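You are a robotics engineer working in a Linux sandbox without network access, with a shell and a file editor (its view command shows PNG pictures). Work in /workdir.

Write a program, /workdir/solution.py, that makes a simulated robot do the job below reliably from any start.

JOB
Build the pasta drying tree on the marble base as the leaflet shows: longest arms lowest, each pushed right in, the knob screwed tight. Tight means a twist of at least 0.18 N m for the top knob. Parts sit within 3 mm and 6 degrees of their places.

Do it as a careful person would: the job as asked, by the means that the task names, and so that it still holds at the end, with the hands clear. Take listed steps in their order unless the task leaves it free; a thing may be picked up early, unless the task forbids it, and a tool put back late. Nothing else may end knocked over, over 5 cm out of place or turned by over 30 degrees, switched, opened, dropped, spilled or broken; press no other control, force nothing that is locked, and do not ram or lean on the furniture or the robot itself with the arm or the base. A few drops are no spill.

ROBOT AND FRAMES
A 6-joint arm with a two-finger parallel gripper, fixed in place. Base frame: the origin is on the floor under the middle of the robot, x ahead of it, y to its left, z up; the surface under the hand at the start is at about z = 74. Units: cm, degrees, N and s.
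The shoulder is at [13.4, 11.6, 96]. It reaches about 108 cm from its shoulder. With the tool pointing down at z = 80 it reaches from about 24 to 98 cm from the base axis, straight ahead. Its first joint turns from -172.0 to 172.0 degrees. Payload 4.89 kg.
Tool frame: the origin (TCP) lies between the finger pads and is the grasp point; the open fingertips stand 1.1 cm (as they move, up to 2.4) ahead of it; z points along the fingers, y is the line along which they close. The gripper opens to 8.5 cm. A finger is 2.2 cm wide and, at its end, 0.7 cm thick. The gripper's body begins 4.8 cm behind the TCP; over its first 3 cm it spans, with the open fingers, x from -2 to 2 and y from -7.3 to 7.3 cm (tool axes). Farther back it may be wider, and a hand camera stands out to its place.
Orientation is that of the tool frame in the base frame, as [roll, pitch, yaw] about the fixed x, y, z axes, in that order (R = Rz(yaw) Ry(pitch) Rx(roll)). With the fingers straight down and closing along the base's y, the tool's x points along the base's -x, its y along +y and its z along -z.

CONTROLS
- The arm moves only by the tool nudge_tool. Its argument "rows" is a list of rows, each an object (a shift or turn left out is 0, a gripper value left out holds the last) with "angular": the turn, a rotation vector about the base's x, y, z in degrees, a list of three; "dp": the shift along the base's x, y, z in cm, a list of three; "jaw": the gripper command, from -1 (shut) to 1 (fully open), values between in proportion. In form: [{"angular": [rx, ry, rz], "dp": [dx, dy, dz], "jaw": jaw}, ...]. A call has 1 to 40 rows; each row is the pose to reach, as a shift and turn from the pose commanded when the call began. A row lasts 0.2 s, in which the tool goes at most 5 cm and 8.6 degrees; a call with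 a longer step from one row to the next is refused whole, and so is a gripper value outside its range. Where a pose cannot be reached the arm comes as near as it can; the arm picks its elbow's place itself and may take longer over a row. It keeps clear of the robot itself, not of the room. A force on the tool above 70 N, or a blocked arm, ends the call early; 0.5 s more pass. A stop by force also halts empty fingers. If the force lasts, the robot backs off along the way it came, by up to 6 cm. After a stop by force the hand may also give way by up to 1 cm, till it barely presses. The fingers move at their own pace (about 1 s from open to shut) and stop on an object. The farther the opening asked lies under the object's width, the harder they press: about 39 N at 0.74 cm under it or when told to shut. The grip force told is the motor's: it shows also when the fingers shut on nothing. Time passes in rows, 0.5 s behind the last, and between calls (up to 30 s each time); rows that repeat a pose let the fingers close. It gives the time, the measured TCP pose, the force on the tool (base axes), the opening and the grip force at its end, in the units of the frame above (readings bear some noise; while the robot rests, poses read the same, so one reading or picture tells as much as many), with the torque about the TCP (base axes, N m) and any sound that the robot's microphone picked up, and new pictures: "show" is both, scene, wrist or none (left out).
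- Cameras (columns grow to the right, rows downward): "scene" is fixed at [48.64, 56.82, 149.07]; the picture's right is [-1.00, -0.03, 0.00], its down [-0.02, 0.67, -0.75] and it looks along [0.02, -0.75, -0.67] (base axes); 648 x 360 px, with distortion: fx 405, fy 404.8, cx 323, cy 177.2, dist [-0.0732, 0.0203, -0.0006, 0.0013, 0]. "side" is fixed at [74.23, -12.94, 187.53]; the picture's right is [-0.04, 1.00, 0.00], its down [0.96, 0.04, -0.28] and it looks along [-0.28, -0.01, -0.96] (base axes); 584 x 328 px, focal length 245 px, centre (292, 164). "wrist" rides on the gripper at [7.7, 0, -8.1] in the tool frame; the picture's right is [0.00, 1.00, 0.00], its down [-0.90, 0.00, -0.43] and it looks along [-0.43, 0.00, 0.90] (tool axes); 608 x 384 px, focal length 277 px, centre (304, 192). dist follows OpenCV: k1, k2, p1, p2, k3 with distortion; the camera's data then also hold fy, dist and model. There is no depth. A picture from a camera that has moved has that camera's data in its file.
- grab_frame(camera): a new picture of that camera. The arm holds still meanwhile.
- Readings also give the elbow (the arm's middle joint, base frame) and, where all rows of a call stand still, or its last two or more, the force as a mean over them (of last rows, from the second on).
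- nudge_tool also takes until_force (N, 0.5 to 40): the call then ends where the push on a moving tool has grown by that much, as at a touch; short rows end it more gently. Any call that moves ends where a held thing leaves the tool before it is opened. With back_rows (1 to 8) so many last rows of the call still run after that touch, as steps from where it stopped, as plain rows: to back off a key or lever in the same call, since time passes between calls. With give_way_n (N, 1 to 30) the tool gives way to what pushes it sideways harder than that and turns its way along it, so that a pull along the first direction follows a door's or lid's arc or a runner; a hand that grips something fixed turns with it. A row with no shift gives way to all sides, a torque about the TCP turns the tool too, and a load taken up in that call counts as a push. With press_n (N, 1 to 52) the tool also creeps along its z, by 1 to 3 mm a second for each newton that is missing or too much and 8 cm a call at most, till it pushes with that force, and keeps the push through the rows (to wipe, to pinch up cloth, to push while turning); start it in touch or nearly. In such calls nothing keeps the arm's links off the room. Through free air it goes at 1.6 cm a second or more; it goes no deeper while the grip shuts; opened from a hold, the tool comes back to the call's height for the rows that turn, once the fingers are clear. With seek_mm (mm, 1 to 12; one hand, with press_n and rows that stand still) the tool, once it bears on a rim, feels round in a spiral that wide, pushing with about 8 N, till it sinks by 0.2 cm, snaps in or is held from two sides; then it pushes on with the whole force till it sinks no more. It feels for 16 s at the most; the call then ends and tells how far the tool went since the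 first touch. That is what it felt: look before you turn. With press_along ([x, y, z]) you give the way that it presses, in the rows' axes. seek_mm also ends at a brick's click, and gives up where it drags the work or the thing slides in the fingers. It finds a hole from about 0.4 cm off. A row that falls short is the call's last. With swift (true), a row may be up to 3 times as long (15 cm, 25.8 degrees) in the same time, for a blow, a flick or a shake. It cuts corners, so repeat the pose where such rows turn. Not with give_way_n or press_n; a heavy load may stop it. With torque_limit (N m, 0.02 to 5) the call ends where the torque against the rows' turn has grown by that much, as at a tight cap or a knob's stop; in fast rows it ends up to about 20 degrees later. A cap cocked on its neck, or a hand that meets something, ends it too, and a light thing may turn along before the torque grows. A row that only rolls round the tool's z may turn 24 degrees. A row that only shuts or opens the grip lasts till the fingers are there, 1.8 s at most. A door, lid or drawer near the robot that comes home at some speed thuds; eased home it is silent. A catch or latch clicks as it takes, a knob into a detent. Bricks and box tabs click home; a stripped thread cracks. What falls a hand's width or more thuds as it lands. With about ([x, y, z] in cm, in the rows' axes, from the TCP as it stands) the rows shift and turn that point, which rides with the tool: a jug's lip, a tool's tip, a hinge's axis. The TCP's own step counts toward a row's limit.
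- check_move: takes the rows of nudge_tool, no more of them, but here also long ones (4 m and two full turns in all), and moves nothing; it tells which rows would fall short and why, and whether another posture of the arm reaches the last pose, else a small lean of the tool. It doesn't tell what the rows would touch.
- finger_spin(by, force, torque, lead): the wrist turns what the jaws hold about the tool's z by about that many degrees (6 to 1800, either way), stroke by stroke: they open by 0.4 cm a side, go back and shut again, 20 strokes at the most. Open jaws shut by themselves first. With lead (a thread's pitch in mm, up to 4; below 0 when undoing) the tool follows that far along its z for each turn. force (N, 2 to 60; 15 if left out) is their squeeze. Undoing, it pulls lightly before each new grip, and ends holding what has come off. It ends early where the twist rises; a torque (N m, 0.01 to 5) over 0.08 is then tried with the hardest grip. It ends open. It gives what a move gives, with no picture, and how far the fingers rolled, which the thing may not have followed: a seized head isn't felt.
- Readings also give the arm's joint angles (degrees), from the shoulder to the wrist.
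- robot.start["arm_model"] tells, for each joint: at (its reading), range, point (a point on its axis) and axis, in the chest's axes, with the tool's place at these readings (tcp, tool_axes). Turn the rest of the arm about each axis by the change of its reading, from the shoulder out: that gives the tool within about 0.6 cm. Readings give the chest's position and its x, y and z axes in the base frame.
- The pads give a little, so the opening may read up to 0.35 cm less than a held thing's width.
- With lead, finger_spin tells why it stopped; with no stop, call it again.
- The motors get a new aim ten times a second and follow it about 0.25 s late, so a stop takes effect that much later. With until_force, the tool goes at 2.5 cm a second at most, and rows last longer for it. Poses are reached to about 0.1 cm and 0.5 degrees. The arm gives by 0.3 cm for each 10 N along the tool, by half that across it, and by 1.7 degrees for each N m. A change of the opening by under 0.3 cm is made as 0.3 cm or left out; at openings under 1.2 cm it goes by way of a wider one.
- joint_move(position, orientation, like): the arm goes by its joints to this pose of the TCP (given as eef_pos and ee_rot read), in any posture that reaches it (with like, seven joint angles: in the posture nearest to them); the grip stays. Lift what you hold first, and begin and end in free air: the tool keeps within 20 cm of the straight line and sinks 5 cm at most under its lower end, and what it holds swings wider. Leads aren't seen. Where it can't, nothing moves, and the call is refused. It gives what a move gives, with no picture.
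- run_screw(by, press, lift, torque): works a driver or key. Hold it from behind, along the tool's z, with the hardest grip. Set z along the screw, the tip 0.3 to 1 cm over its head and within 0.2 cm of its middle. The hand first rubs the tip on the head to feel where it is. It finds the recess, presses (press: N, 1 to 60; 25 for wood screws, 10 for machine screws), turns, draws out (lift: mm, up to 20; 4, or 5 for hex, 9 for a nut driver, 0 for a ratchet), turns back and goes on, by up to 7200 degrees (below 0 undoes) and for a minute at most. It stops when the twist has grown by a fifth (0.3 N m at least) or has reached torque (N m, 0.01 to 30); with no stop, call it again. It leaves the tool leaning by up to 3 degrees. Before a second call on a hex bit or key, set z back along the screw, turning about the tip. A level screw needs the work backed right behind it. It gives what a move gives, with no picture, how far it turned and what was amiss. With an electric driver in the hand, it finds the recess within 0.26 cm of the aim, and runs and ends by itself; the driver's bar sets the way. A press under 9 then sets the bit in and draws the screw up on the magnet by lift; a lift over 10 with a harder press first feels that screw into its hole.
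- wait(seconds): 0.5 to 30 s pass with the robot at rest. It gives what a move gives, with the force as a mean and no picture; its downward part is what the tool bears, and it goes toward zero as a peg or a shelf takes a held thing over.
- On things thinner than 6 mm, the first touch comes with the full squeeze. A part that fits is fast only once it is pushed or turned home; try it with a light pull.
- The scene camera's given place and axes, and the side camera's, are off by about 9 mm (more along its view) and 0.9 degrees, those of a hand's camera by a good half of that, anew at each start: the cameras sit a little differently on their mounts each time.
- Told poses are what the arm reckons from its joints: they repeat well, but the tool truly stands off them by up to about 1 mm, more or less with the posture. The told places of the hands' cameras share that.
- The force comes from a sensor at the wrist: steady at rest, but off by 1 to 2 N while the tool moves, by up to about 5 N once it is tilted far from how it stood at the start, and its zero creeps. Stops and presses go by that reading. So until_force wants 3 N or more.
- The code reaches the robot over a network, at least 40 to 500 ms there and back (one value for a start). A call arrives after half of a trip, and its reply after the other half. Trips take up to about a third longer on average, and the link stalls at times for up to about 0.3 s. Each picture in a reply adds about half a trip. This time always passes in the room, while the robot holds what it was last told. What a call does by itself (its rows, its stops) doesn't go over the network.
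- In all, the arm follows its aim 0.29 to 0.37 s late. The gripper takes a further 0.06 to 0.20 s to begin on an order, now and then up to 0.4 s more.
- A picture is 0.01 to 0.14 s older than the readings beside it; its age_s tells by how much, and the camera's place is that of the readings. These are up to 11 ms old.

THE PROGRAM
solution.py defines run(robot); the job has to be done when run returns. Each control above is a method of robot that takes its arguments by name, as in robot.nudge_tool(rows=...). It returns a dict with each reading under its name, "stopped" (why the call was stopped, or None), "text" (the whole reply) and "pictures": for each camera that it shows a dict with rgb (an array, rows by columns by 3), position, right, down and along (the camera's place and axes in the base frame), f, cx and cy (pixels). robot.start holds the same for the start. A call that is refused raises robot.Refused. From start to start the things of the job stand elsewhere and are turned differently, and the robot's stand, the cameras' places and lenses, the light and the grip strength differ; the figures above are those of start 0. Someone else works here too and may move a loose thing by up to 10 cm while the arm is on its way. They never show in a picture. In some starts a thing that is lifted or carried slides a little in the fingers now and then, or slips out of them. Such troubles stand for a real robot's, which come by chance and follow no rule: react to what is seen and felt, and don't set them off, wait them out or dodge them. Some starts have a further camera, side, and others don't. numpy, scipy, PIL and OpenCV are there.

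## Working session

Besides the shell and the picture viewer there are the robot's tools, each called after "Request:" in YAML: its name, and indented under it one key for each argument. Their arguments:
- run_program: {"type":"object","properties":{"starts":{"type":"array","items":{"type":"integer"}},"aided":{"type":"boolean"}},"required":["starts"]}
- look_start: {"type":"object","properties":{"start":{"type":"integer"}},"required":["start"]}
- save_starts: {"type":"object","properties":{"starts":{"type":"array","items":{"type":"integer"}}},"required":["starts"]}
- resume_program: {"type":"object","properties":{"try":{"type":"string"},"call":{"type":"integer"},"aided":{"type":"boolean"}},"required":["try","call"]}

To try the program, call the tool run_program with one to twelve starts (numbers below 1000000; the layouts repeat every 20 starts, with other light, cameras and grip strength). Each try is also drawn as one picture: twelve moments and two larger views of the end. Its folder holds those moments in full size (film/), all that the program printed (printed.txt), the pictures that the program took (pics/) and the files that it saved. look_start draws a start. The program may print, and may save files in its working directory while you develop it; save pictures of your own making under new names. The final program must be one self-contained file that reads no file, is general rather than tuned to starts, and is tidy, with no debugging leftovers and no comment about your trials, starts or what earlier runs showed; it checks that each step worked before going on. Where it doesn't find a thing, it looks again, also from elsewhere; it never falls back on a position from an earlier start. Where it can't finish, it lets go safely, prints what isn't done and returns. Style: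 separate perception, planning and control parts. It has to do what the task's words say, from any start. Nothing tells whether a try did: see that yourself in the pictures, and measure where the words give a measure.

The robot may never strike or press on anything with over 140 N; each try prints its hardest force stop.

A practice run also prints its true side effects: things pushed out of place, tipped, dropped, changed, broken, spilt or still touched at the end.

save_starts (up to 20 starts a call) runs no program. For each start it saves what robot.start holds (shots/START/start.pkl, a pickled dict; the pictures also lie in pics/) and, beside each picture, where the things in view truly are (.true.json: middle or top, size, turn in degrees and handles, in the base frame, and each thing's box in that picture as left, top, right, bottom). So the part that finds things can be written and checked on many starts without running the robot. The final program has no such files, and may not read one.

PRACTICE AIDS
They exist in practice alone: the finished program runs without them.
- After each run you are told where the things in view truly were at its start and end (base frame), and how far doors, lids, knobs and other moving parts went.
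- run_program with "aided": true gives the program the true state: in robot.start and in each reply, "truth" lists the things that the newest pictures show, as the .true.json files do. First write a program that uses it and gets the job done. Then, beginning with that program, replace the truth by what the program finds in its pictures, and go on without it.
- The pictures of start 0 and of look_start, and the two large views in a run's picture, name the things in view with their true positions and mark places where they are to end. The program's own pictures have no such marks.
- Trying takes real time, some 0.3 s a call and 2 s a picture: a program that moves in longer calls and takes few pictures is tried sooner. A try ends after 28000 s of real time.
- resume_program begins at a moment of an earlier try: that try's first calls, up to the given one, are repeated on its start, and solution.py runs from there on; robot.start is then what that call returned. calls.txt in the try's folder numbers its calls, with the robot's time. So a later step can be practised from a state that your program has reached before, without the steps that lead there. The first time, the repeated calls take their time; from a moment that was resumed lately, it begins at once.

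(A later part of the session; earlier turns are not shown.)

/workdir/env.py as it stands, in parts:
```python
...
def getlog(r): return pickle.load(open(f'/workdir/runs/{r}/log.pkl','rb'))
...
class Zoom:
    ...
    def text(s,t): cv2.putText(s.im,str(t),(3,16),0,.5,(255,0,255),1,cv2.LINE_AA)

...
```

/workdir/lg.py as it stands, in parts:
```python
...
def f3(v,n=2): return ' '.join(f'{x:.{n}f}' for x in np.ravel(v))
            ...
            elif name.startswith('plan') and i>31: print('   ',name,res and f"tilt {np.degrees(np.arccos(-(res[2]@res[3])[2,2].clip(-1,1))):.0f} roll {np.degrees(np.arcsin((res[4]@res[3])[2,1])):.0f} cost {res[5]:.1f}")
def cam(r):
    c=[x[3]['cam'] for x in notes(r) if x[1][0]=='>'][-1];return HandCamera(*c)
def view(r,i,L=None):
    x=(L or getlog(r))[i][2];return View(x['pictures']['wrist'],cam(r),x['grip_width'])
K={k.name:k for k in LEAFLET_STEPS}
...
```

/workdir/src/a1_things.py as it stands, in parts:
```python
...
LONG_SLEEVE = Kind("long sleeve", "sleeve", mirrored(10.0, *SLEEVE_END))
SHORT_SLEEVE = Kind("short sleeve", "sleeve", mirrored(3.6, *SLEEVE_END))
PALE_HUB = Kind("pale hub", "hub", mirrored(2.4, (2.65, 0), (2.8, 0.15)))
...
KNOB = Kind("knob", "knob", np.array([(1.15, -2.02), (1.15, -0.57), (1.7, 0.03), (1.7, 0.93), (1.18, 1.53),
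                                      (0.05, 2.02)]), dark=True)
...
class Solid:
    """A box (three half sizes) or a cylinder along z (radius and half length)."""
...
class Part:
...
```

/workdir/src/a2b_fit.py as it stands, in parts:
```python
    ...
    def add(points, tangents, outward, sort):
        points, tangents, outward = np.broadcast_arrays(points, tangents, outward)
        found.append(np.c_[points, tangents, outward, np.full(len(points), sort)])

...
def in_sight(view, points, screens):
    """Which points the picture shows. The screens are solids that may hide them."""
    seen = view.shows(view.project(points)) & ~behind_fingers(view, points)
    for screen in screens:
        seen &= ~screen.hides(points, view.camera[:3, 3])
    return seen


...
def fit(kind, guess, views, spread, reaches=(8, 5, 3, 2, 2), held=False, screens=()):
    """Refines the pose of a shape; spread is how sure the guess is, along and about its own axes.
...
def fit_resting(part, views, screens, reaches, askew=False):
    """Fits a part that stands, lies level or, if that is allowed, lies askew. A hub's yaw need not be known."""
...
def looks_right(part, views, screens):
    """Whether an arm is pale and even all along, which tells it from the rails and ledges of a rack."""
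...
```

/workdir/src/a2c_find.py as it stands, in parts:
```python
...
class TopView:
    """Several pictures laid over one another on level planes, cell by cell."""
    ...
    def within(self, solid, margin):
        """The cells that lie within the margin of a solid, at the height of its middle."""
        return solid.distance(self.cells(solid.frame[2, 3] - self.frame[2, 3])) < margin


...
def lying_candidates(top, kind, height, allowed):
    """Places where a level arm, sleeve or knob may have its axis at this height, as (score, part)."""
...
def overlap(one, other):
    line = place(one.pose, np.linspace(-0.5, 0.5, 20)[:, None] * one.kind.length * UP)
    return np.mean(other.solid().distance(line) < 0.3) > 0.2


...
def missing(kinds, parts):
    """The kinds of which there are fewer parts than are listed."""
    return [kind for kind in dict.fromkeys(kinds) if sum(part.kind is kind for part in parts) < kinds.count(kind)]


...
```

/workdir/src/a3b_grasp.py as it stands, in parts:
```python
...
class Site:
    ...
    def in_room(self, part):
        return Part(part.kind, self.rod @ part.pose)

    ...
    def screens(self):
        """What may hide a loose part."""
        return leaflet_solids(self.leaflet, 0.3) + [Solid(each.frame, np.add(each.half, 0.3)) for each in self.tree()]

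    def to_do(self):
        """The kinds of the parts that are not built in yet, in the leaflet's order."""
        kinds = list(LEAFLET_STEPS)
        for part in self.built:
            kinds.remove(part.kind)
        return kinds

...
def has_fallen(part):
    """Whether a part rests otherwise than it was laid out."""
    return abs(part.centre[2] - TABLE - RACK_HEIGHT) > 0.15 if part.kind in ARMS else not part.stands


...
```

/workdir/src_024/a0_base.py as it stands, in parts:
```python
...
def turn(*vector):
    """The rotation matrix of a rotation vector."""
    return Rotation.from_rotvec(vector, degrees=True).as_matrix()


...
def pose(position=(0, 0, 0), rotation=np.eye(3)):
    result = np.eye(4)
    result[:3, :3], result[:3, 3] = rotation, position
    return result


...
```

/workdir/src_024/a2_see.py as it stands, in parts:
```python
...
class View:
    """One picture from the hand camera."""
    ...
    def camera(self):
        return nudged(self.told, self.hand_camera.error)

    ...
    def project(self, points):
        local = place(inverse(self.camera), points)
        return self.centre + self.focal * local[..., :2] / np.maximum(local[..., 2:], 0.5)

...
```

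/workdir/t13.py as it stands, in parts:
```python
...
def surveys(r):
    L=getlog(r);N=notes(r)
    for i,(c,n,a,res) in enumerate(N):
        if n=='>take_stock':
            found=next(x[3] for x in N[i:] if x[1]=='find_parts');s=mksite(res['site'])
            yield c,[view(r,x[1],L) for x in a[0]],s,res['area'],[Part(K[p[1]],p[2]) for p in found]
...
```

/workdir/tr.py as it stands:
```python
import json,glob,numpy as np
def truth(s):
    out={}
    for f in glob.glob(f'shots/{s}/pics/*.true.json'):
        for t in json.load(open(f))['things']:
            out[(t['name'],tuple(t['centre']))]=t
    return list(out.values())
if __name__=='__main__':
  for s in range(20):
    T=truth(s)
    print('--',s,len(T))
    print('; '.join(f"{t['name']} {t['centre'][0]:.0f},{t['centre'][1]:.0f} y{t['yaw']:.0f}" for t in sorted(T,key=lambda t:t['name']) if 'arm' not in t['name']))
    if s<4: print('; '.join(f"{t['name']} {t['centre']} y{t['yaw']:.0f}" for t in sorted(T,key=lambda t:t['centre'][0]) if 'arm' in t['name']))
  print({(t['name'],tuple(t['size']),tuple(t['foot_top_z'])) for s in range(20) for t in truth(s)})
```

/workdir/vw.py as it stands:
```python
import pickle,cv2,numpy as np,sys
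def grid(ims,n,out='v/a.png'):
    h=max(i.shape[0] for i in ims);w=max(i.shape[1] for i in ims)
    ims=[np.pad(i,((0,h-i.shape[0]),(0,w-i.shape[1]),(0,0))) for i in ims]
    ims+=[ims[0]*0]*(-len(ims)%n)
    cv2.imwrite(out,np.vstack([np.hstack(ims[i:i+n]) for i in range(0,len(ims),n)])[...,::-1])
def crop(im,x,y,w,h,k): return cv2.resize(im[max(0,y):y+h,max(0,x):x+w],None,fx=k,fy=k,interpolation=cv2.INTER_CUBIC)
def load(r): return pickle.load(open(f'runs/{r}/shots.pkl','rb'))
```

Request:
run_program:
  starts: [300,301,303,304,306,308,311,313]
  aided: true

```text
start 300: the program ran to its end; ended at 567 s after 234 calls; force stops 0; side effects: none; picture: runs/025_start300/film.png
truly, at the start (base frame, cm): marble base middle [57.3, -23.8, 88.0], turned -136.0 degrees; long sleeve middle [15.4, -61.5, 79.0], turned -179.0 degrees; pale hub middle [75.7, -11.9, 75.2], turned 151.0 degrees; long arm middle [77.2, 9.7, 76.1], turned -60.0 degrees; long arm middle [28.3, -35.0, 76.1], turned -18.0 degrees; long arm middle [66.1, 3.3, 76.1], turned -60.0 degrees; long arm middle [26.3, -41.1, 76.1], turned -18.0 degrees; short sleeve middle [23.6, -58.0, 75.8], turned 81.0 degrees; dark hub middle [51.0, -9.3, 75.2], turned -33.0 degrees; medium arm middle [71.6, 6.5, 76.1], turned -60.0 degrees; medium arm middle [24.3, -47.1, 76.1], turned -18.0 degrees; medium arm middle [29.4, -32.0, 76.1], turned -18.0 degrees; medium arm middle [68.9, 4.9, 76.1], turned -60.0 degrees; short sleeve middle [62.0, -40.6, 75.8], turned 151.0 degrees; pale hub middle [94.3, -18.7, 75.2], turned -37.0 degrees; short arm middle [63.3, 1.7, 76.1], turned -60.0 degrees
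truly, at the end (base frame, cm): marble base middle [57.3, -23.8, 88.0], turned -136.0 degrees; long sleeve middle [57.2, -23.8, 81.4], turned -122.0 degrees; pale hub middle [68.4, -17.5, 75.2], turned 146.0 degrees; long arm middle [66.1, -24.4, 87.4], turned -4.0 degrees; long arm middle [56.5, -32.6, 87.4], turned -95.0 degrees; long arm middle [57.9, -15.0, 87.4], turned -94.0 degrees; long arm middle [48.5, -23.4, 87.4], turned 178.0 degrees; short sleeve middle [23.6, -58.0, 75.8], turned 103.0 degrees; dark hub middle [48.6, -12.9, 75.2], turned -64.0 degrees; medium arm middle [71.6, 6.5, 76.1], turned -60.0 degrees; medium arm middle [24.3, -47.2, 76.1], turned -18.0 degrees; medium arm middle [29.3, -31.9, 76.1], turned -19.0 degrees; medium arm middle [50.9, -9.3, 74.5], turned -74.0 degrees; short sleeve middle [71.9, -45.0, 75.8], turned 13.0 degrees; pale hub middle [57.3, -23.8, 87.6], turned 177.0 degrees; short arm middle [66.4, -5.1, 74.5], turned 159.0 degrees
DROP knob call 151 at [ 53. -31.  98.]
DROP short sleeve call 159 at [ 59. -30. 100.]
DROP pale hub call 166 at [ 69. -17.  93.]
DROP dark hub call 173 at [ 54. -14.  95.]
DROP short sleeve call 180 at [ 24. -58.  84.]
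DROP short arm call 189 at [ 60. -14.  99.]
DROP medium arm call 198 at [ 62. -13.  93.]
13 of 13

start 301: the program ran to its end; ended at 432 s after 169 calls; force stops 0; side effects: none; picture: runs/025_start301/film.png
truly, at the start (base frame, cm): marble base middle [65.1, -32.1, 88.0], turned 149.0 degrees; long sleeve middle [31.1, -83.1, 79.0], turned 92.0 degrees; pale hub middle [90.6, -31.7, 75.2], turned 87.0 degrees; long arm middle [83.0, -1.9, 76.1], turned -41.0 degrees; long arm middle [38.1, -55.7, 76.1], turned -17.0 degrees; long arm middle [74.6, -11.6, 76.1], turned -41.0 degrees; long arm middle [36.3, -61.8, 76.1], turned -17.0 degrees; short sleeve middle [17.9, -65.2, 75.8], turned 139.0 degrees; dark hub middle [73.2, -47.1, 75.2], turned -13.0 degrees; medium arm middle [78.8, -6.8, 76.1], turned -41.0 degrees; medium arm middle [34.4, -67.9, 76.1], turned -17.0 degrees; medium arm middle [39.1, -52.6, 76.1], turned -17.0 degrees; medium arm middle [76.7, -9.2, 76.1], turned -41.0 degrees; short sleeve middle [57.6, -45.1, 75.8], turned 44.0 degrees; pale hub middle [90.0, 3.5, 75.2], turned -125.0 degrees; short arm middle [72.5, -14.0, 76.1], turned -41.0 degrees
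truly, at the end (base frame, cm): marble base middle [65.1, -32.1, 88.0], turned 149.0 degrees; long sleeve middle [65.1, -32.0, 81.4], turned 138.0 degrees; pale hub middle [65.1, -32.0, 87.6], turned 105.0 degrees; long arm middle [83.5, -1.8, 76.1], turned -42.0 degrees; long arm middle [38.1, -55.7, 76.1], turned -17.0 degrees; long arm middle [75.0, -11.4, 76.1], turned -41.0 degrees; long arm middle [36.2, -61.8, 76.1], turned -17.0 degrees; short sleeve middle [58.9, -36.1, 78.2], turned 113.0 degrees; dark hub middle [78.7, -56.4, 75.2], turned -35.0 degrees; medium arm middle [86.5, -6.4, 76.1], turned 152.0 degrees; medium arm middle [34.4, -67.9, 76.1], turned -17.0 degrees; medium arm middle [39.1, -52.6, 76.1], turned -17.0 degrees; medium arm middle [77.5, -8.8, 76.4], turned -49.0 degrees; short sleeve middle [48.7, -47.9, 75.4], turned 108.0 degrees; pale hub middle [90.1, -16.1, 76.8], turned 162.0 degrees; short arm middle [72.9, -13.9, 76.1], turned -42.0 degrees
DROP knob call 82 at [ 54. -51.  85.]
DROP short sleeve call 89 at [ 57. -46.  84.]
DROP pale hub call 97 at [ 69. -26. 100.]
DROP dark hub call 104 at [ 69. -38. 105.]
DROP short sleeve call 111 at [ 59. -36. 100.]
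DROP short arm call 120 at [ 58. -39.  93.]
T medium arm the medium arm is not where it was
DROP long arm call 133 at [83. -2. 85.]
15 of 17

start 303: the program ran to its end; ended at 323 s after 133 calls; force stops 0; side effects: none; picture: runs/025_start303/film.png
truly, at the start (base frame, cm): marble base middle [56.2, -53.2, 88.0], turned 145.0 degrees; long sleeve middle [13.7, -78.0, 79.0], turned 46.0 degrees; pale hub middle [60.4, -34.9, 75.2], turned 140.0 degrees; long arm middle [93.0, -20.3, 76.1], turned -61.0 degrees; long arm middle [31.8, -57.9, 76.1], turned -31.0 degrees; long arm middle [81.8, -26.4, 76.1], turned -61.0 degrees; long arm middle [28.5, -63.4, 76.1], turned -31.0 degrees; short sleeve middle [29.9, -87.7, 75.8], turned -58.0 degrees; dark hub middle [82.5, -50.8, 75.2], turned -37.0 degrees; medium arm middle [87.4, -23.4, 76.1], turned -61.0 degrees; medium arm middle [25.2, -68.9, 76.1], turned -31.0 degrees; medium arm middle [33.5, -55.2, 76.1], turned -31.0 degrees; medium arm middle [84.6, -24.9, 76.1], turned -61.0 degrees; short sleeve middle [22.2, -87.7, 75.8], turned 120.0 degrees; pale hub middle [93.3, -34.5, 75.2], turned -124.0 degrees; short arm middle [79.0, -28.0, 76.1], turned -61.0 degrees
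truly, at the end (base frame, cm): marble base middle [56.2, -53.2, 88.0], turned 145.0 degrees; long sleeve middle [51.1, -56.5, 81.4], turned 17.0 degrees; pale hub middle [60.4, -34.9, 75.2], turned 140.0 degrees; long arm middle [93.0, -20.3, 76.1], turned -61.0 degrees; long arm middle [31.9, -57.8, 76.1], turned -31.0 degrees; long arm middle [81.8, -26.4, 76.1], turned -61.0 degrees; long arm middle [28.5, -63.4, 76.1], turned -31.0 degrees; short sleeve middle [31.4, -59.0, 77.2], turned 134.0 degrees; dark hub middle [68.7, -59.0, 75.2], turned -57.0 degrees; medium arm middle [87.4, -23.4, 76.1], turned -61.0 degrees; medium arm middle [25.2, -68.9, 76.1], turned -31.0 degrees; medium arm middle [33.5, -55.2, 76.1], turned -31.0 degrees; medium arm middle [67.2, -41.3, 74.5], turned -31.0 degrees; short sleeve middle [66.8, -55.0, 75.4], turned 103.0 degrees; pale hub middle [71.7, -47.6, 75.2], turned -103.0 degrees; short arm middle [64.1, -45.0, 74.5], turned -86.0 degrees
DROP long sleeve call 39 at [ 50. -57. 100.]
DROP knob call 46 at [ 53. -59. 100.]
DROP short sleeve call 53 at [ 36. -82.  99.]
DROP pale hub call 60 at [ 77. -51.  95.]
DROP dark hub call 67 at [ 69. -58. 100.]
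DROP short sleeve call 74 at [ 51. -58. 100.]
DROP short arm call 83 at [ 65. -44.  92.]
DROP medium arm call 92 at [ 77. -35.  88.]
T long arm the long arm is not where it was
17 of 19

start 304: the program ran to its end; ended at 399 s after 160 calls; force stops 0; side effects: none; picture: runs/025_start304/film.png
truly, at the start (base frame, cm): marble base middle [49.9, -26.9, 88.0], turned -123.0 degrees; long sleeve middle [37.1, -36.7, 79.0], turned 55.0 degrees; pale hub middle [56.3, -9.6, 75.2], turned 27.0 degrees; long arm middle [71.2, 9.0, 76.1], turned -47.0 degrees; long arm middle [26.7, -45.6, 76.1], turned -35.0 degrees; long arm middle [61.8, 0.3, 76.1], turned -47.0 degrees; long arm middle [23.0, -50.8, 76.1], turned -35.0 degrees; short sleeve middle [4.7, -53.2, 75.8], turned 134.0 degrees; dark hub middle [83.1, 1.9, 75.2], turned -174.0 degrees; medium arm middle [66.5, 4.7, 76.1], turned -47.0 degrees; medium arm middle [19.4, -56.1, 76.1], turned -35.0 degrees; medium arm middle [28.6, -43.0, 76.1], turned -35.0 degrees; medium arm middle [64.1, 2.5, 76.1], turned -47.0 degrees; short sleeve middle [30.8, -29.6, 75.8], turned -151.0 degrees; pale hub middle [76.2, 15.5, 75.2], turned -34.0 degrees; short arm middle [59.4, -1.8, 76.1], turned -47.0 degrees
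truly, at the end (base frame, cm): marble base middle [49.9, -26.9, 88.0], turned -123.0 degrees; long sleeve middle [49.9, -26.9, 81.4], turned 83.0 degrees; pale hub middle [57.1, -10.4, 75.2], turned 30.0 degrees; long arm middle [71.1, 9.0, 76.1], turned -47.0 degrees; long arm middle [26.7, -45.7, 76.1], turned -35.0 degrees; long arm middle [62.1, 0.5, 76.4], turned -54.0 degrees; long arm middle [23.0, -50.9, 76.1], turned -35.0 degrees; short sleeve middle [43.1, -30.4, 78.2], turned 132.0 degrees; dark hub middle [83.9, 1.0, 75.2], turned -174.0 degrees; medium arm middle [66.4, -1.5, 76.3], turned -51.0 degrees; medium arm middle [19.3, -56.1, 76.1], turned -35.0 degrees; medium arm middle [28.5, -43.0, 76.1], turned -35.0 degrees; medium arm middle [64.1, 2.5, 76.1], turned -46.0 degrees; short sleeve middle [29.0, -29.5, 75.8], turned -153.0 degrees; pale hub middle [49.9, -26.9, 87.6], turned -168.0 degrees; short arm middle [59.4, -1.9, 76.1], turned -47.0 degrees
DROP knob call 79 at [ 47. -33. 100.]
T short sleeve the short sleeve is not where it was
DROP pale hub call 88 at [57. -9. 84.]
DROP dark hub call 95 at [83.  2. 84.]
DROP short sleeve call 102 at [ 44. -31. 100.]
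DROP short arm call 111 at [ 25. -49.  85.]
DROP medium arm call 120 at [64. -4. 89.]
T long arm the long arm is not where it was
15 of 17

start 306: the program ran to its end; ended at 321 s after 135 calls; force stops 0; side effects: none; picture: runs/025_start306/film.png
truly, at the start (base frame, cm): marble base middle [49.3, -45.4, 88.0], turned -41.0 degrees; long sleeve middle [35.3, -51.4, 79.0], turned -93.0 degrees; pale hub middle [65.3, -38.2, 75.2], turned -34.0 degrees; long arm middle [83.9, -22.4, 76.1], turned -62.0 degrees; long arm middle [30.4, -63.3, 76.1], turned -33.0 degrees; long arm middle [72.6, -28.4, 76.1], turned -62.0 degrees; long arm middle [26.9, -68.7, 76.1], turned -33.0 degrees; short sleeve middle [32.3, -83.4, 75.8], turned -77.0 degrees; dark hub middle [69.2, -47.6, 75.2], turned -10.0 degrees; medium arm middle [78.3, -25.4, 76.1], turned -62.0 degrees; medium arm middle [23.4, -74.0, 76.1], turned -33.0 degrees; medium arm middle [32.1, -60.6, 76.1], turned -33.0 degrees; medium arm middle [75.4, -26.9, 76.1], turned -62.0 degrees; short sleeve middle [24.3, -89.9, 75.8], turned 160.0 degrees; pale hub middle [100.7, -25.8, 75.2], turned 98.0 degrees; short arm middle [69.8, -29.9, 76.1], turned -62.0 degrees
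truly, at the end (base frame, cm): marble base middle [49.3, -45.4, 88.0], turned -41.0 degrees; long sleeve middle [40.4, -49.4, 77.0], turned -47.0 degrees; pale hub middle [65.4, -41.4, 75.2], turned -36.0 degrees; long arm middle [83.9, -22.4, 76.1], turned -62.0 degrees; long arm middle [30.3, -63.4, 76.1], turned -33.0 degrees; long arm middle [72.6, -28.4, 76.1], turned -62.0 degrees; long arm middle [39.5, -61.0, 74.5], turned -56.0 degrees; short sleeve middle [24.6, -85.5, 75.8], turned -32.0 degrees; dark hub middle [69.2, -47.6, 75.2], turned -10.0 degrees; medium arm middle [78.2, -25.4, 76.1], turned -62.0 degrees; medium arm middle [23.3, -74.1, 76.1], turned -33.0 degrees; medium arm middle [32.4, -60.4, 76.4], turned -41.0 degrees; medium arm middle [70.8, -34.4, 76.3], turned -79.0 degrees; short sleeve middle [24.3, -89.9, 75.8], turned 160.0 degrees; pale hub middle [100.7, -25.8, 75.2], turned 98.0 degrees; short arm middle [69.9, -30.0, 76.1], turned -62.0 degrees
DROP long sleeve call 39 at [ 35. -52.  87.]
DROP knob call 46 at [ 45. -60.  88.]
DROP short sleeve call 53 at [ 34. -78.  90.]
T pale hub the pale hub is not where it was
T dark hub the fingers met something on their way to the dark hub
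T short sleeve the fingers met something on their way to the short sleeve
DROP short arm call 81 at [ 42. -53.  93.]
DROP medium arm call 90 at [ 70. -32.  90.]
DROP long arm call 99 at [ 40. -55.  93.]
17 of 19

start 308: the program ran to its end; ended at 523 s after 226 calls; force stops 0; side effects: none; picture: runs/025_start308/film.png
truly, at the start (base frame, cm): marble base middle [49.8, -35.8, 88.0], turned -148.0 degrees; long sleeve middle [33.3, -67.1, 79.0], turned 144.0 degrees; pale hub middle [75.0, -29.8, 75.2], turned -8.0 degrees; long arm middle [86.6, -1.7, 76.1], turned -56.0 degrees; long arm middle [28.1, -50.0, 76.1], turned -41.0 degrees; long arm middle [75.9, -8.8, 76.1], turned -56.0 degrees; long arm middle [24.0, -54.9, 76.1], turned -41.0 degrees; short sleeve middle [44.6, -62.1, 75.8], turned -26.0 degrees; dark hub middle [64.4, -21.2, 75.2], turned 54.0 degrees; medium arm middle [81.2, -5.3, 76.1], turned -56.0 degrees; medium arm middle [19.8, -59.7, 76.1], turned -41.0 degrees; medium arm middle [30.2, -47.6, 76.1], turned -41.0 degrees; medium arm middle [78.6, -7.1, 76.1], turned -56.0 degrees; short sleeve middle [58.1, -48.9, 75.8], turned 133.0 degrees; pale hub middle [86.8, -25.2, 75.2], turned 176.0 degrees; short arm middle [73.3, -10.6, 76.1], turned -56.0 degrees
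truly, at the end (base frame, cm): marble base middle [49.8, -35.8, 88.0], turned -148.0 degrees; long sleeve middle [49.8, -35.8, 81.4], turned -156.0 degrees; pale hub middle [75.2, -29.0, 75.2], turned -7.0 degrees; long arm middle [51.7, -27.2, 87.4], turned -103.0 degrees; long arm middle [47.8, -44.4, 87.4], turned -103.0 degrees; long arm middle [70.6, -17.7, 74.5], turned -56.0 degrees; long arm middle [58.4, -37.8, 87.3], turned -13.0 degrees; short sleeve middle [44.6, -62.0, 75.8], turned -12.0 degrees; dark hub middle [64.4, -21.1, 75.2], turned 47.0 degrees; medium arm middle [81.2, -5.3, 76.1], turned -56.0 degrees; medium arm middle [19.8, -59.7, 76.1], turned -41.0 degrees; medium arm middle [30.2, -47.6, 76.1], turned -41.0 degrees; medium arm middle [79.0, -7.8, 76.1], turned -56.0 degrees; short sleeve middle [58.5, -49.4, 75.8], turned 139.0 degrees; pale hub middle [49.8, -35.8, 87.6], turned 167.0 degrees; short arm middle [73.2, -10.6, 76.1], turned -56.0 degrees
DROP knob call 138 at [ 55. -48. 100.]
T short sleeve the short sleeve is not where it was
DROP pale hub call 147 at [ 76. -30.  84.]
DROP dark hub call 154 at [ 65. -21.  84.]
DROP short sleeve call 162 at [ 44. -62.  88.]
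DROP short arm call 172 at [ 26. -56.  87.]
DROP medium arm call 181 at [79. -8. 85.]
DROP long arm call 190 at [ 66. -21.  94.]
14 of 14

start 311: the program ran to its end; ended at 479 s after 170 calls; force stops 0; side effects: none; picture: runs/025_start311/film.png
truly, at the start (base frame, cm): marble base middle [65.7, -29.7, 88.0], turned 46.0 degrees; long sleeve middle [56.0, -38.4, 79.0], turned 73.0 degrees; pale hub middle [90.6, -24.1, 75.2], turned 146.0 degrees; long arm middle [80.8, -3.9, 76.1], turned -19.0 degrees; long arm middle [40.3, -51.4, 76.1], turned -50.0 degrees; long arm middle [76.7, -16.0, 76.1], turned -19.0 degrees; long arm middle [35.4, -55.6, 76.1], turned -50.0 degrees; short sleeve middle [45.6, -41.7, 75.8], turned 175.0 degrees; dark hub middle [82.9, -42.8, 75.2], turned 66.0 degrees; medium arm middle [78.8, -10.0, 76.1], turned -19.0 degrees; medium arm middle [30.5, -59.7, 76.1], turned -50.0 degrees; medium arm middle [42.7, -49.4, 76.1], turned -50.0 degrees; medium arm middle [77.8, -13.0, 76.1], turned -19.0 degrees; short sleeve middle [75.5, -39.4, 75.8], turned 120.0 degrees; pale hub middle [105.5, -0.9, 75.2], turned 7.0 degrees; short arm middle [75.7, -19.1, 76.1], turned -19.0 degrees
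truly, at the end (base frame, cm): marble base middle [65.7, -29.7, 88.0], turned 46.0 degrees; long sleeve middle [65.7, -29.7, 81.4], turned 67.0 degrees; pale hub middle [87.6, -25.2, 75.2], turned 146.0 degrees; long arm middle [80.8, -3.9, 76.1], turned -19.0 degrees; long arm middle [40.3, -51.5, 76.1], turned -50.0 degrees; long arm middle [72.7, -22.9, 74.5], turned -30.0 degrees; long arm middle [35.4, -55.6, 76.1], turned -50.0 degrees; short sleeve middle [45.6, -41.7, 75.8], turned 175.0 degrees; dark hub middle [85.2, -37.0, 75.2], turned 111.0 degrees; medium arm middle [70.3, -28.0, 76.9], turned -4.0 degrees; medium arm middle [30.5, -59.7, 76.1], turned -50.0 degrees; medium arm middle [42.7, -49.4, 76.1], turned -50.0 degrees; medium arm middle [77.8, -13.0, 76.1], turned -19.0 degrees; short sleeve middle [75.9, -33.8, 75.4], turned -28.0 degrees; pale hub middle [65.8, -29.8, 87.6], turned 92.0 degrees; short arm middle [75.7, -19.1, 76.1], turned -19.0 degrees
DROP knob call 81 at [ 62. -39.  95.]
T short sleeve the fingers met something on their way to the short sleeve
DROP pale hub call 93 at [ 86. -26.  90.]
DROP dark hub call 100 at [ 78. -38. 100.]
DROP short sleeve call 107 at [ 74. -37.  92.]
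DROP short arm call 116 at [ 38. -54.  85.]
DROP medium arm call 125 at [ 72. -20.  99.]
DROP long arm call 134 at [ 74. -20.  93.]
17 of 17

start 313: the program ran to its end; ended at 332 s after 136 calls; force stops 0; side effects: none; picture: runs/025_start313/film.png
truly, at the start (base frame, cm): marble base middle [55.6, -48.0, 88.0], turned -141.0 degrees; long sleeve middle [15.4, -65.9, 79.0], turned -88.0 degrees; pale hub middle [90.9, -39.4, 75.2], turned -162.0 degrees; long arm middle [72.6, -17.9, 76.1], turned -11.0 degrees; long arm middle [30.4, -52.6, 76.1], turned -52.0 degrees; long arm middle [70.1, -30.5, 76.1], turned -11.0 degrees; long arm middle [25.3, -56.5, 76.1], turned -52.0 degrees; short sleeve middle [33.6, -73.8, 75.8], turned 158.0 degrees; dark hub middle [79.0, -38.0, 75.2], turned -45.0 degrees; medium arm middle [71.3, -24.2, 76.1], turned -11.0 degrees; medium arm middle [20.3, -60.5, 76.1], turned -52.0 degrees; medium arm middle [32.9, -50.7, 76.1], turned -52.0 degrees; medium arm middle [70.7, -27.3, 76.1], turned -11.0 degrees; short sleeve middle [26.6, -69.4, 75.8], turned 43.0 degrees; pale hub middle [75.5, -58.0, 75.2], turned -148.0 degrees; short arm middle [69.5, -33.6, 76.1], turned -11.0 degrees
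truly, at the end (base frame, cm): marble base middle [55.6, -48.0, 88.0], turned -141.0 degrees; long sleeve middle [50.3, -46.5, 77.6], turned 27.0 degrees; pale hub middle [90.9, -39.4, 75.2], turned -162.0 degrees; long arm middle [72.6, -17.9, 76.1], turned -11.0 degrees; long arm middle [30.4, -52.6, 76.1], turned -52.0 degrees; long arm middle [70.7, -30.5, 76.1], turned -10.0 degrees; long arm middle [25.3, -56.5, 76.1], turned -52.0 degrees; short sleeve middle [46.1, -68.5, 75.4], turned -95.0 degrees; dark hub middle [72.2, -42.3, 75.2], turned -42.0 degrees; medium arm middle [71.3, -24.2, 76.1], turned -11.0 degrees; medium arm middle [20.3, -60.5, 76.1], turned -52.0 degrees; medium arm middle [33.2, -51.4, 76.3], turned -45.0 degrees; medium arm middle [70.7, -27.3, 76.1], turned -11.0 degrees; short sleeve middle [58.6, -57.9, 75.4], turned -171.0 degrees; pale hub middle [75.6, -58.6, 75.2], turned -149.0 degrees; short arm middle [69.5, -33.6, 76.1], turned -11.0 degrees
DROP long sleeve call 39 at [ 49. -51. 100.]
DROP knob call 46 at [ 46. -61.  88.]
DROP short sleeve call 53 at [ 48. -55. 103.]
DROP pale hub call 60 at [ 75. -58.  84.]
DROP dark hub call 67 at [ 71. -43.  92.]
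DROP short sleeve call 74 at [ 42. -67.  92.]
DROP short arm call 83 at [ 46. -51.  99.]
DROP medium arm call 92 at [ 33. -51.  85.]
DROP long arm call 101 at [ 71. -31.  85.]
18 of 19
```

```bash
cd /workdir && cat > t24.py <<'EOF'
from t13 import *
def truth_of(r):
    L=getlog(r);T={}
    last=max(i for i,x in enumerate(L) if x[2].get('truth'))
    return L,last
if __name__=='__main__':
  for r in sys.argv[1:]:
    L,last=truth_of(r)
    c,V,s,area,found=list(surveys(r))[-1]
    print('==',r,len(V),'missing',[k.name for k in missing(s.to_do(),found)])
    seen={}
    for v in V:
        for t in L[v.call][2].get('truth',[]): seen[(t['name'],tuple(np.round(t['centre'],0)))]=t
    for t in seen.values():
        if t['name'] not in K: continue
        k=K[t['name']];d=min([np.linalg.norm(p.centre-t['centre']) for p in found+[s.in_room(b) for b in s.built] if p.kind is k] or [99])
        if d>.3: print('   true',t['name'],f3(t['centre'],1),f3(t['size'],1),'nearest %.1f'%d)
    for p in found:
        d=min([np.linalg.norm(p.centre-t['centre']) for t in seen.values() if t['name']==p.kind.name] or [99])
        if d>.3 and (has_fallen(p) or p.kind is KNOB): print('   found',p.kind.name,f3(p.centre,1),'axis',f3(p.pose[:3,2]),'%.1f'%d)
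EOF
python - <<'EOF'
import sys; sys.path.insert(0,'/workdir')
from lg import *
L=getlog('025_start301');x=[l for l in L if l[2].get('truth')][-1];print(len(x[2]['truth']),x[2]['truth'][3])
EOF
python t24.py 025_start300 025_start301 025_start303 025_start304 025_start306 025_start308 025_start311 025_start313
```

```text
16 {'name': 'long arm', 'centre': [83.5, -1.8, 76.1], 'size': [16.0, 1.0, 1.0], 'yaw': -42.0, 'tilt': 34, 'foot_top_z': [75.4, 76.8]}
== 025_start300 16 missing []Traceback (most recent call last):
  File "/workdir/t24.py", line 13, in <module>
    for t in L[v.call][2].get('truth',[]): seen[(t['name'],tuple(np.round(t['centre'],0)))]=t
               ^^^^^^
AttributeError: 'View' object has no attribute 'call'
```

```bash
cd /workdir && python - <<'EOF'
s=open('lg.py').read()
s=s.replace("x=(L or getlog(r))[i][2];return View(x['pictures']['wrist'],cam(r),x['grip_width'])","x=(L or getlog(r))[i][2];v=View(x['pictures']['wrist'],cam(r),x['grip_width']);v.call=i;return v")
s=s.replace("def cam(r):","import functools\n@functools.lru_cache\ndef cam(r):")
open('lg.py','w').write(s)
s=open('t24.py').read()
s=s.replace("f3(t['size'],1)","'tilt',t.get('tilt'),t.get('foot_top_z')")
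open('t24.py','w').write(s)
EOF
cat env.py; python t24.py 025_start300 025_start301 025_start303 025_start304 025_start306 025_start308 025_start311 025_start313
```

```text
import glob,pickle,time,sys,os
for f in sorted(glob.glob('/workdir/src/a*.py')): exec(compile(open(f).read(),f,'exec'))
from vw import grid,crop
from tr import truth
np.set_printoptions(precision=3,suppress=True,linewidth=170)
def getlog(r): return pickle.load(open(f'/workdir/runs/{r}/log.pkl','rb'))
def views(r,mount=None):
    mount=mount or HandCamera()
    return [View(x['pictures']['wrist'],mount,x['grip_width']) for n,k,x in getlog(r)[1:] if 'wrist' in (x.get('pictures') or {})]
ST=[0,1,2,4,5,7,10,11,13,15,16,18]
def cviews(s):
    r=f'014_start{s}';m=HandCamera();V=views(r,m);f=f'/workdir/runs/{r}/mount.npy'
    if not os.path.exists(f): np.save(f,calibrate(V[:16]))
    m.error=np.load(f);m.cast=float(np.median([warmth(v.smooth[60:230:4,200:400:4]) for v in V[:8]]));return V
class Zoom:
    def __init__(s,v,c,w,h,k,gain=1):
        s.x,s.y,s.k=int(c[0]-w/2),int(c[1]-h/2),k
        im=cv2.getRectSubPix(v.rgb,(w,h),(s.x+(w-1)/2,s.y+(h-1)/2))
        if gain!=1: im=np.uint8(255*(im/255)**(1/gain))
        s.im=cv2.resize(im,None,fx=k,fy=k,interpolation=cv2.INTER_CUBIC)
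    def xy(s,p): return np.int32(((np.array(p)-(s.x,s.y)+.5)*s.k-.5)*16)
    def dots(s,P,col=(0,255,0),r=1):
        for p in np.reshape(P,(-1,2)): cv2.circle(s.im,tuple(map(int,s.xy(p))),int(r*16),col,-1,cv2.LINE_AA,4)
    def line(s,P,col=(0,255,0),closed=False): cv2.polylines(s.im,[s.xy(P)],closed,col,1,cv2.LINE_AA,4)
    def text(s,t): cv2.putText(s.im,str(t),(3,16),0,.5,(255,0,255),1,cv2.LINE_AA)

def draw(z,v,kind,frame,held=False):
    if held: frame=v.tool@frame
    S=contour(kind,place(inverse(frame),v.camera[:3,3]));P=place(frame,S[:,:3]);h=behind_fingers(v,P)
    for k,c in enumerate(((0,255,0),(0,255,255),(255,0,0))): z.dots(v.project(P[(S[:,9]==k)&~h]),c)
def oldviews(r,s=0):
    from vw import load
    m=cviews(s)[0].hand_camera
    return [View(p,m,p['grip_width']) for p in load(r)]
== 025_start300 16 missing []
   true long arm 66.1 -24.4 87.4 tilt 12 [86.5, 88.2] nearest 0.4
   true long arm 56.5 -32.6 87.4 tilt 12 [86.5, 88.2] nearest 0.6
   true long arm 57.9 -15.0 87.4 tilt 11 [86.5, 88.2] nearest 0.4
   found knob 41.4 -25.4 75.7 axis 0.84 -0.54 0.08 99.0
== 025_start301 16 missing ['short sleeve', 'pale hub']
   true short sleeve 58.9 -36.1 78.2 tilt 0 [76.4, 80.0] nearest 15.9
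   true medium arm 77.5 -8.8 76.4 tilt 20 [75.2, 77.5] nearest 0.3
   true pale hub 90.1 -16.1 76.8 tilt 90 [72.9, 80.8] nearest 31.6
   found short arm 57.4 -39.1 74.5 axis 0.95 -0.32 -0.00 29.7
   found knob 53.1 -50.0 75.6 axis -0.98 -0.19 0.09 99.0
== 025_start303 16 missing ['long sleeve', 'short sleeve']
   true long sleeve 51.1 -56.5 81.4 tilt 0 [76.4, 86.4] nearest 99.0
   true short sleeve 31.4 -59.0 77.2 tilt 130 [74.5, 79.8] nearest 35.7
   found knob 41.3 -82.3 75.7 axis 0.86 0.51 -0.00 99.0
== 025_start304 16 missing ['short sleeve', 'medium arm']
   true long arm 62.1 0.5 76.4 tilt 15 [75.1, 77.6] nearest 0.3
   true short sleeve 43.1 -30.4 78.2 tilt 0 [76.4, 80.0] nearest 14.3
   true medium arm 66.4 -1.5 76.3 tilt 78 [73.9, 78.7] nearest 4.6
   found knob 32.8 -29.5 76.1 axis 0.00 0.00 1.00 99.0
== 025_start306 16 missing ['long sleeve', 'medium arm']
   true long sleeve 40.4 -49.4 77.0 tilt 71 [73.6, 80.4] nearest 99.0
   true medium arm 32.4 -60.4 76.4 tilt 12 [75.2, 77.5] nearest 0.3
   true medium arm 70.8 -34.4 76.3 tilt 33 [73.8, 78.8] nearest 11.7
   true short arm 69.9 -30.0 76.1 tilt 11 [75.5, 76.7] nearest 0.3
   found knob 43.3 -55.1 75.6 axis -0.99 -0.08 -0.07 99.0
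   found short arm 39.2 -52.7 75.3 axis 0.73 0.67 0.14 38.2
== 025_start308 16 missing []
   true long arm 58.4 -37.8 87.3 tilt 11 [86.4, 88.2] nearest 0.3
   found short arm 24.3 -57.7 77.1 axis 0.78 -0.61 0.14 67.9
   found knob 56.4 -47.2 75.7 axis -0.59 0.81 0.00 99.0
== 025_start311 16 missing []
   found knob 70.2 -43.4 75.6 axis -0.96 0.22 0.15 99.0
== 025_start313 16 missing ['long sleeve']
   true long sleeve 50.3 -46.5 77.6 tilt 92 [75.5, 79.8] nearest 99.0
   found short arm 46.0 -49.7 74.5 axis -0.55 0.84 -0.00 28.6
   found knob 40.1 -50.4 75.5 axis 0.55 -0.82 0.17 99.0
```

```bash
cd /workdir && cat > t25.py <<'EOF'
from t13 import *
cases=[('025_start303',(31.4,-59,77.2)),('025_start304',(66.4,-1.5,76.3)),('025_start306',(70.8,-34.4,76.3)),('025_start306',(40.4,-49.4,77)),('025_start301',(90.1,-16.1,76.8)),('025_start313',(50.3,-46.5,77.6))]
ims=[]
for r,p in cases:
    c,V,s,area,found=list(surveys(r))[-1];p=np.array(p)
    ok=[v for v in V if in_sight(v,p[None],s.screens())[0] and 40<v.project(p)[0]<570 and 40<v.project(p)[1]<340]
    ok.sort(key=lambda v:np.linalg.norm(v.camera[:3,3]-p))
    print(r,len(ok))
    for v in (ok*2)[:2]:
        z=Zoom(v,v.project(p),130,100,2.4);z.text(r[-3:]);ims.append(z.im)
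cv2.imwrite('v/a.png',np.vstack([np.hstack(ims[i:i+4]) for i in range(0,12,4)])[...,::-1])
EOF
python t25.py
```

```text
025_start303 4
025_start304 5
025_start306 6
025_start306 4
025_start301 6
025_start313 6
```

View /workdir/v/a.png

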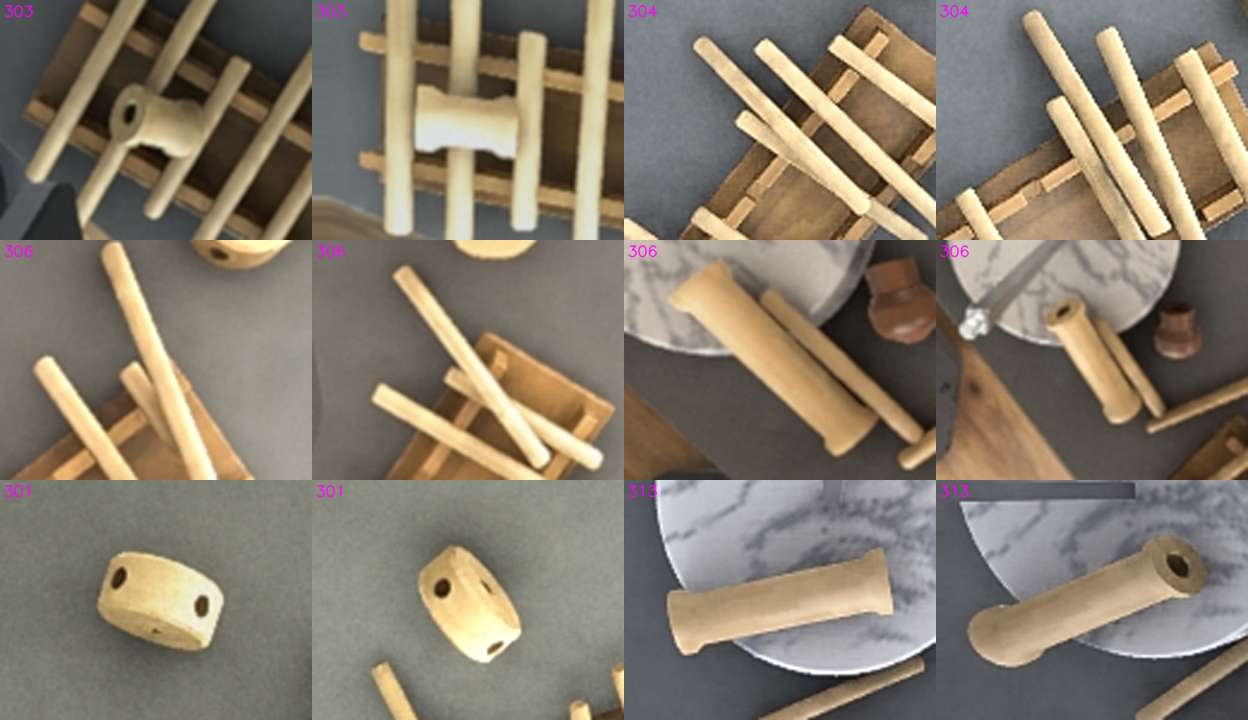

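```bash
cd /workdir && cat > t26.py <<'EOF'
from t13 import *
cases=[('025_start303',SHORT_SLEEVE,(31.4,-59,77.2)),('025_start304',MEDIUM_ARM,(66.4,-1.5,76.3)),('025_start306',MEDIUM_ARM,(70.8,-34.4,76.3)),('025_start306',LONG_SLEEVE,(40.4,-49.4,77)),('025_start301',PALE_HUB,(90.1,-16.1,76.8)),('025_start313',LONG_SLEEVE,(50.3,-46.5,77.6))]
for r,kind,p in cases:
    c,V,s,area,found=list(surveys(r))[-1];p=np.array(p)
    top=TopView(V,area,np.add(s.table.half[:2],4),s.screens());allowed=top.within(Solid(area,s.table.half),-1.0)
    print(r,kind.name)
    for h in kind.radius+np.array([0,.8,1.6,2.4]):
        t=time.time();C=lying_candidates(top,kind,h,allowed);t=time.time()-t
        C=[(sc,q) for sc,q in C if not any(overlap(q,o) for o in found)]
        for rank,(sc,q) in enumerate(C):
            if np.linalg.norm((q.centre-p)[:2])<2:
                best=[]
                for tilt in (0,12,-12,25,-25):
                    t1=time.time();f=fit(kind,q.pose@pose(0,turn(0,tilt,0)),V,(.5,.5,.5,3,3,.1),(6,4,3,2),screens=top.screens)
                    best.append(f'{tilt}:{f.outer:.2f}/{np.linalg.norm(f.pose[:3,3]-p):.1f}/{int(looks_right(Part(kind,f.pose),V,top.screens))}')
                print('  h%.1f rank %d/%d sc %.2f d %.1f'%(h,rank,len(C),sc,np.linalg.norm((q.centre-p)[:2])),*best,'%.1fs %.2fs'%(t,time.time()-t1))
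EOF
python t26.py
```

```text
025_start303 short sleeve
025_start304 medium arm
  h0.5 rank 2/20 sc 0.70 d 0.7 0:0.67/0.9/1 12:0.68/0.6/1 -12:0.58/1.4/0 25:0.81/0.2/1 -25:0.25/2.9/0 1.2s 0.08s
  h1.3 rank 2/17 sc 0.82 d 0.7 0:0.74/0.4/1 12:0.83/0.1/1 -12:0.44/0.9/1 25:0.84/0.1/1 -25:0.25/2.1/0 1.2s 0.10s
  h2.9 rank 10/11 sc 0.41 d 1.9 0:0.54/2.0/0 12:0.48/2.1/0 -12:0.39/1.6/0 25:0.44/2.2/0 -25:0.40/1.8/0 1.2s 0.09s
025_start306 medium arm
  h0.5 rank 12/18 sc 0.50 d 1.6 0:0.10/1.6/1 12:0.08/2.3/1 -12:0.04/2.1/1 25:0.10/2.5/1 -25:0.14/2.5/0 1.1s 0.09s
  h0.5 rank 14/18 sc 0.43 d 1.8 0:0.35/2.2/0 12:0.53/1.6/0 -12:0.30/2.2/0 25:0.29/1.2/0 -25:0.29/2.6/0 1.1s 0.09s
  h1.3 rank 9/16 sc 0.67 d 0.5 0:0.77/0.2/1 12:0.83/0.1/1 -12:0.54/1.2/1 25:0.83/0.1/1 -25:0.23/1.5/0 1.1s 0.09s
025_start306 long sleeve
025_start301 pale hub
  h2.8 rank 1/6 sc 0.92 d 1.9 0:0.25/1.6/1 12:0.25/1.9/1 -12:0.17/1.5/1 25:0.20/1.8/1 -25:0.22/1.2/1 0.7s 0.11s
  h2.8 rank 2/6 sc 0.92 d 1.9 0:0.14/1.8/1 12:0.19/2.1/1 -12:0.16/1.7/1 25:0.17/1.9/1 -25:0.19/1.4/1 0.7s 0.11s
  h2.8 rank 3/6 sc 0.92 d 1.6 0:0.17/1.8/1 12:0.17/1.9/1 -12:0.16/1.4/1 25:0.12/2.1/1 -25:0.15/1.2/1 0.7s 0.11s
  h3.6 rank 9/20 sc 0.94 d 1.9 0:0.23/1.9/1 12:0.21/2.1/1 -12:0.17/1.8/1 25:0.22/1.5/1 -25:0.18/1.6/1 0.7s 0.10s
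  h3.6 rank 11/20 sc 0.90 d 1.6 0:0.11/2.0/1 12:0.13/1.5/1 -12:0.17/1.5/1 25:0.14/1.3/1 -25:0.17/1.5/1 0.7s 0.11s
  h4.4 rank 10/20 sc 0.92 d 1.7 0:0.21/1.8/1 12:0.17/1.8/1 -12:0.20/2.0/1 25:0.19/1.5/1 -25:0.20/1.7/1 0.7s 0.11s
  h4.4 rank 15/20 sc 0.90 d 1.4 0:0.17/2.2/1 12:0.19/1.5/1 -12:0.19/2.1/1 25:0.20/2.2/1 -25:0.24/1.5/1 0.7s 0.11s
  h4.4 rank 19/20 sc 0.86 d 1.6 0:0.11/2.4/1 12:0.14/2.0/1 -12:0.13/2.0/1 25:0.16/1.9/1 -25:0.18/2.7/1 0.7s 0.11s
  h5.2 rank 2/20 sc 0.96 d 1.8 0:0.21/2.9/1 12:0.22/3.2/1 -12:0.19/3.0/1 25:0.18/3.0/1 -25:0.13/2.9/1 0.7s 0.11s
025_start313 long sleeve
  h3.1 rank 0/1 sc 0.93 d 0.1 0:0.99/0.1/1 12:0.99/0.1/1 -12:0.99/0.1/1 25:0.79/0.5/1 -25:0.98/0.1/1 0.6s 0.10s
  h3.9 rank 0/2 sc 0.93 d 0.2 0:0.99/0.1/1 12:0.99/0.1/1 -12:0.99/0.1/1 25:0.62/0.5/1 -25:0.77/0.4/1 0.5s 0.11s
```

```bash
cd /workdir && sed -n 1,75p src/a2_see.py
```

```text
# ======================================================================================
# Perception
# ======================================================================================

@dataclass
class HandCamera:
    """What is learnt about the hand camera while the job runs."""
    error: tuple = (0.0,) * 6  # its true place against the told one, in its own axes
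    cast: float = 0.0  # the warmth that grey has in its pictures


def ramp(value, low, high):
    return np.clip((value - low) / (high - low), 0, 1)


def warmth(rgb):
    return np.log((rgb[..., 0] + 8.0) / (rgb[..., 2] + 8.0))


def brightness(rgb):
    return np.log(rgb[..., 1] + 8.0)


class View:
    """One picture from the hand camera."""

    def __init__(self, picture, hand_camera, opening):
        self.rgb = np.asarray(picture["rgb"])
        axes = np.c_[picture["right"], picture["down"], picture["along"]]
        self.told = pose(picture["position"], Rotation.from_matrix(axes).as_matrix())
        self.smooth = cv2.GaussianBlur(np.float32(self.rgb), (0, 0), 0.6)
        self.tool = self.told @ inverse(CAMERA_MOUNT)
        self.focal, self.centre = picture["f"], np.array([picture["cx"], picture["cy"]])
        self.hand_camera, self.opening = hand_camera, opening

    @property
    def camera(self):
        return nudged(self.told, self.hand_camera.error)

    @cached_property
    def edge_energy(self):
        """The products of the picture's slopes, xx, xy and yy, blurred so that a thin line counts as one edge."""
        dx, dy = (cv2.Sobel(self.smooth, -1, *order, scale=1 / 8) for order in ((1, 0), (0, 1)))
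        return cv2.GaussianBlur(np.dstack([dot(dx, dx), dot(dx, dy), dot(dy, dy)]), (0, 0), 0.8)

    def project(self, points):
        local = place(inverse(self.camera), points)
        return self.centre + self.focal * local[..., :2] / np.maximum(local[..., 2:], 0.5)

    def colours(self, pixels):
        """The colours at a two-dimensional array of pixels."""
        return cv2.remap(self.smooth, np.float32(pixels), None, cv2.INTER_LINEAR, borderMode=cv2.BORDER_REPLICATE)

    def shows(self, pixels, margin=4):
        """Which pixels lie inside the picture."""
        return np.all((pixels > margin) & (pixels < np.array(self.rgb.shape[1::-1]) - margin - 1), -1)

    def rays(self, pixels):
        """Lines of sight in the camera's own axes."""
        return unit(np.c_[(pixels - self.centre) / self.focal, np.ones(len(pixels))])

    def hand_mask(self, margin):
        """The pixels that the gripper covers, and those within the margin of them."""
        mask = np.zeros(self.rgb.shape[:2], np.uint8)
        gap, tip = self.opening / 2, fingertip(self.opening)
        pad = np.r_[box_corners((-1.1, 1.1), (gap, gap + 0.75), [tip]),
                    box_corners((-1.1, 1.1), (gap, gap + 1.3), (tip - 0.65, tip - 3.8))]
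        link = np.r_[box_corners((-1.9, 1.9), (gap - 0.3, gap + 2.2), [tip - 3.9]),
                     box_corners((-1.9, 1.9), (0, 7.3), [-6.0])]
        for piece, side in product((pad, link), (1, -1)):
            outline = cv2.convexHull(self.project(place(self.tool, piece * (1, side, 1))).astype(np.int32))
            cv2.fillConvexPoly(mask, outline, 1)
        return cv2.dilate(mask, np.ones((2 * margin + 1,) * 2, np.uint8)) > 0
```

```bash
cd /workdir && cat > t.py <<'EOF'
from t13 import *
for r,p in (('025_start304',(66.4,-1.5,76.3)),('025_start306',(70.8,-34.4,76.3))):
    c,V,s,area,found=list(surveys(r))[-1];p=np.array(p)
    for q in found:
        if np.linalg.norm(q.centre-p)<7: print(r,q.kind.name,f3(q.centre,1),f3(q.pose[:3,2]))
    top=TopView(V,area,np.add(s.table.half[:2],4),s.screens());allowed=top.within(Solid(area,s.table.half),-1.0)
    for sc,q in lying_candidates(top,MEDIUM_ARM,1.3,allowed):
        if np.linalg.norm((q.centre-p)[:2])<1:
            f=fit_resting(q,V,top.screens,(6,4,3,2),True);P=Part(q.kind,f.pose);print(f3(f.pose[:3,3]),f3(f.pose[:3,2]),f.support,[(o.kind.name,overlap(P,o),overlap(o,P)) for o in found if overlap(P,o) or overlap(o,P)])
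EOF
python t.py
```

```text
025_start304 medium arm 64.1 2.5 76.1 0.69 -0.72 -0.00
025_start304 long arm 62.2 0.5 76.1 -0.57 0.82 0.00
66.47 -1.34 75.95 -0.58 0.79 0.17 [0.753 0.74    nan] [('medium arm', np.True_, np.True_)]
025_start306 long arm 72.5 -28.4 76.1 -0.47 0.88 -0.00
025_start306 short arm 69.6 -30.1 76.1 -0.40 0.92 -0.00
70.85 -34.29 76.20 -0.17 0.96 0.24 [0.772 0.769   nan] [('short arm', np.True_, np.True_)]
```

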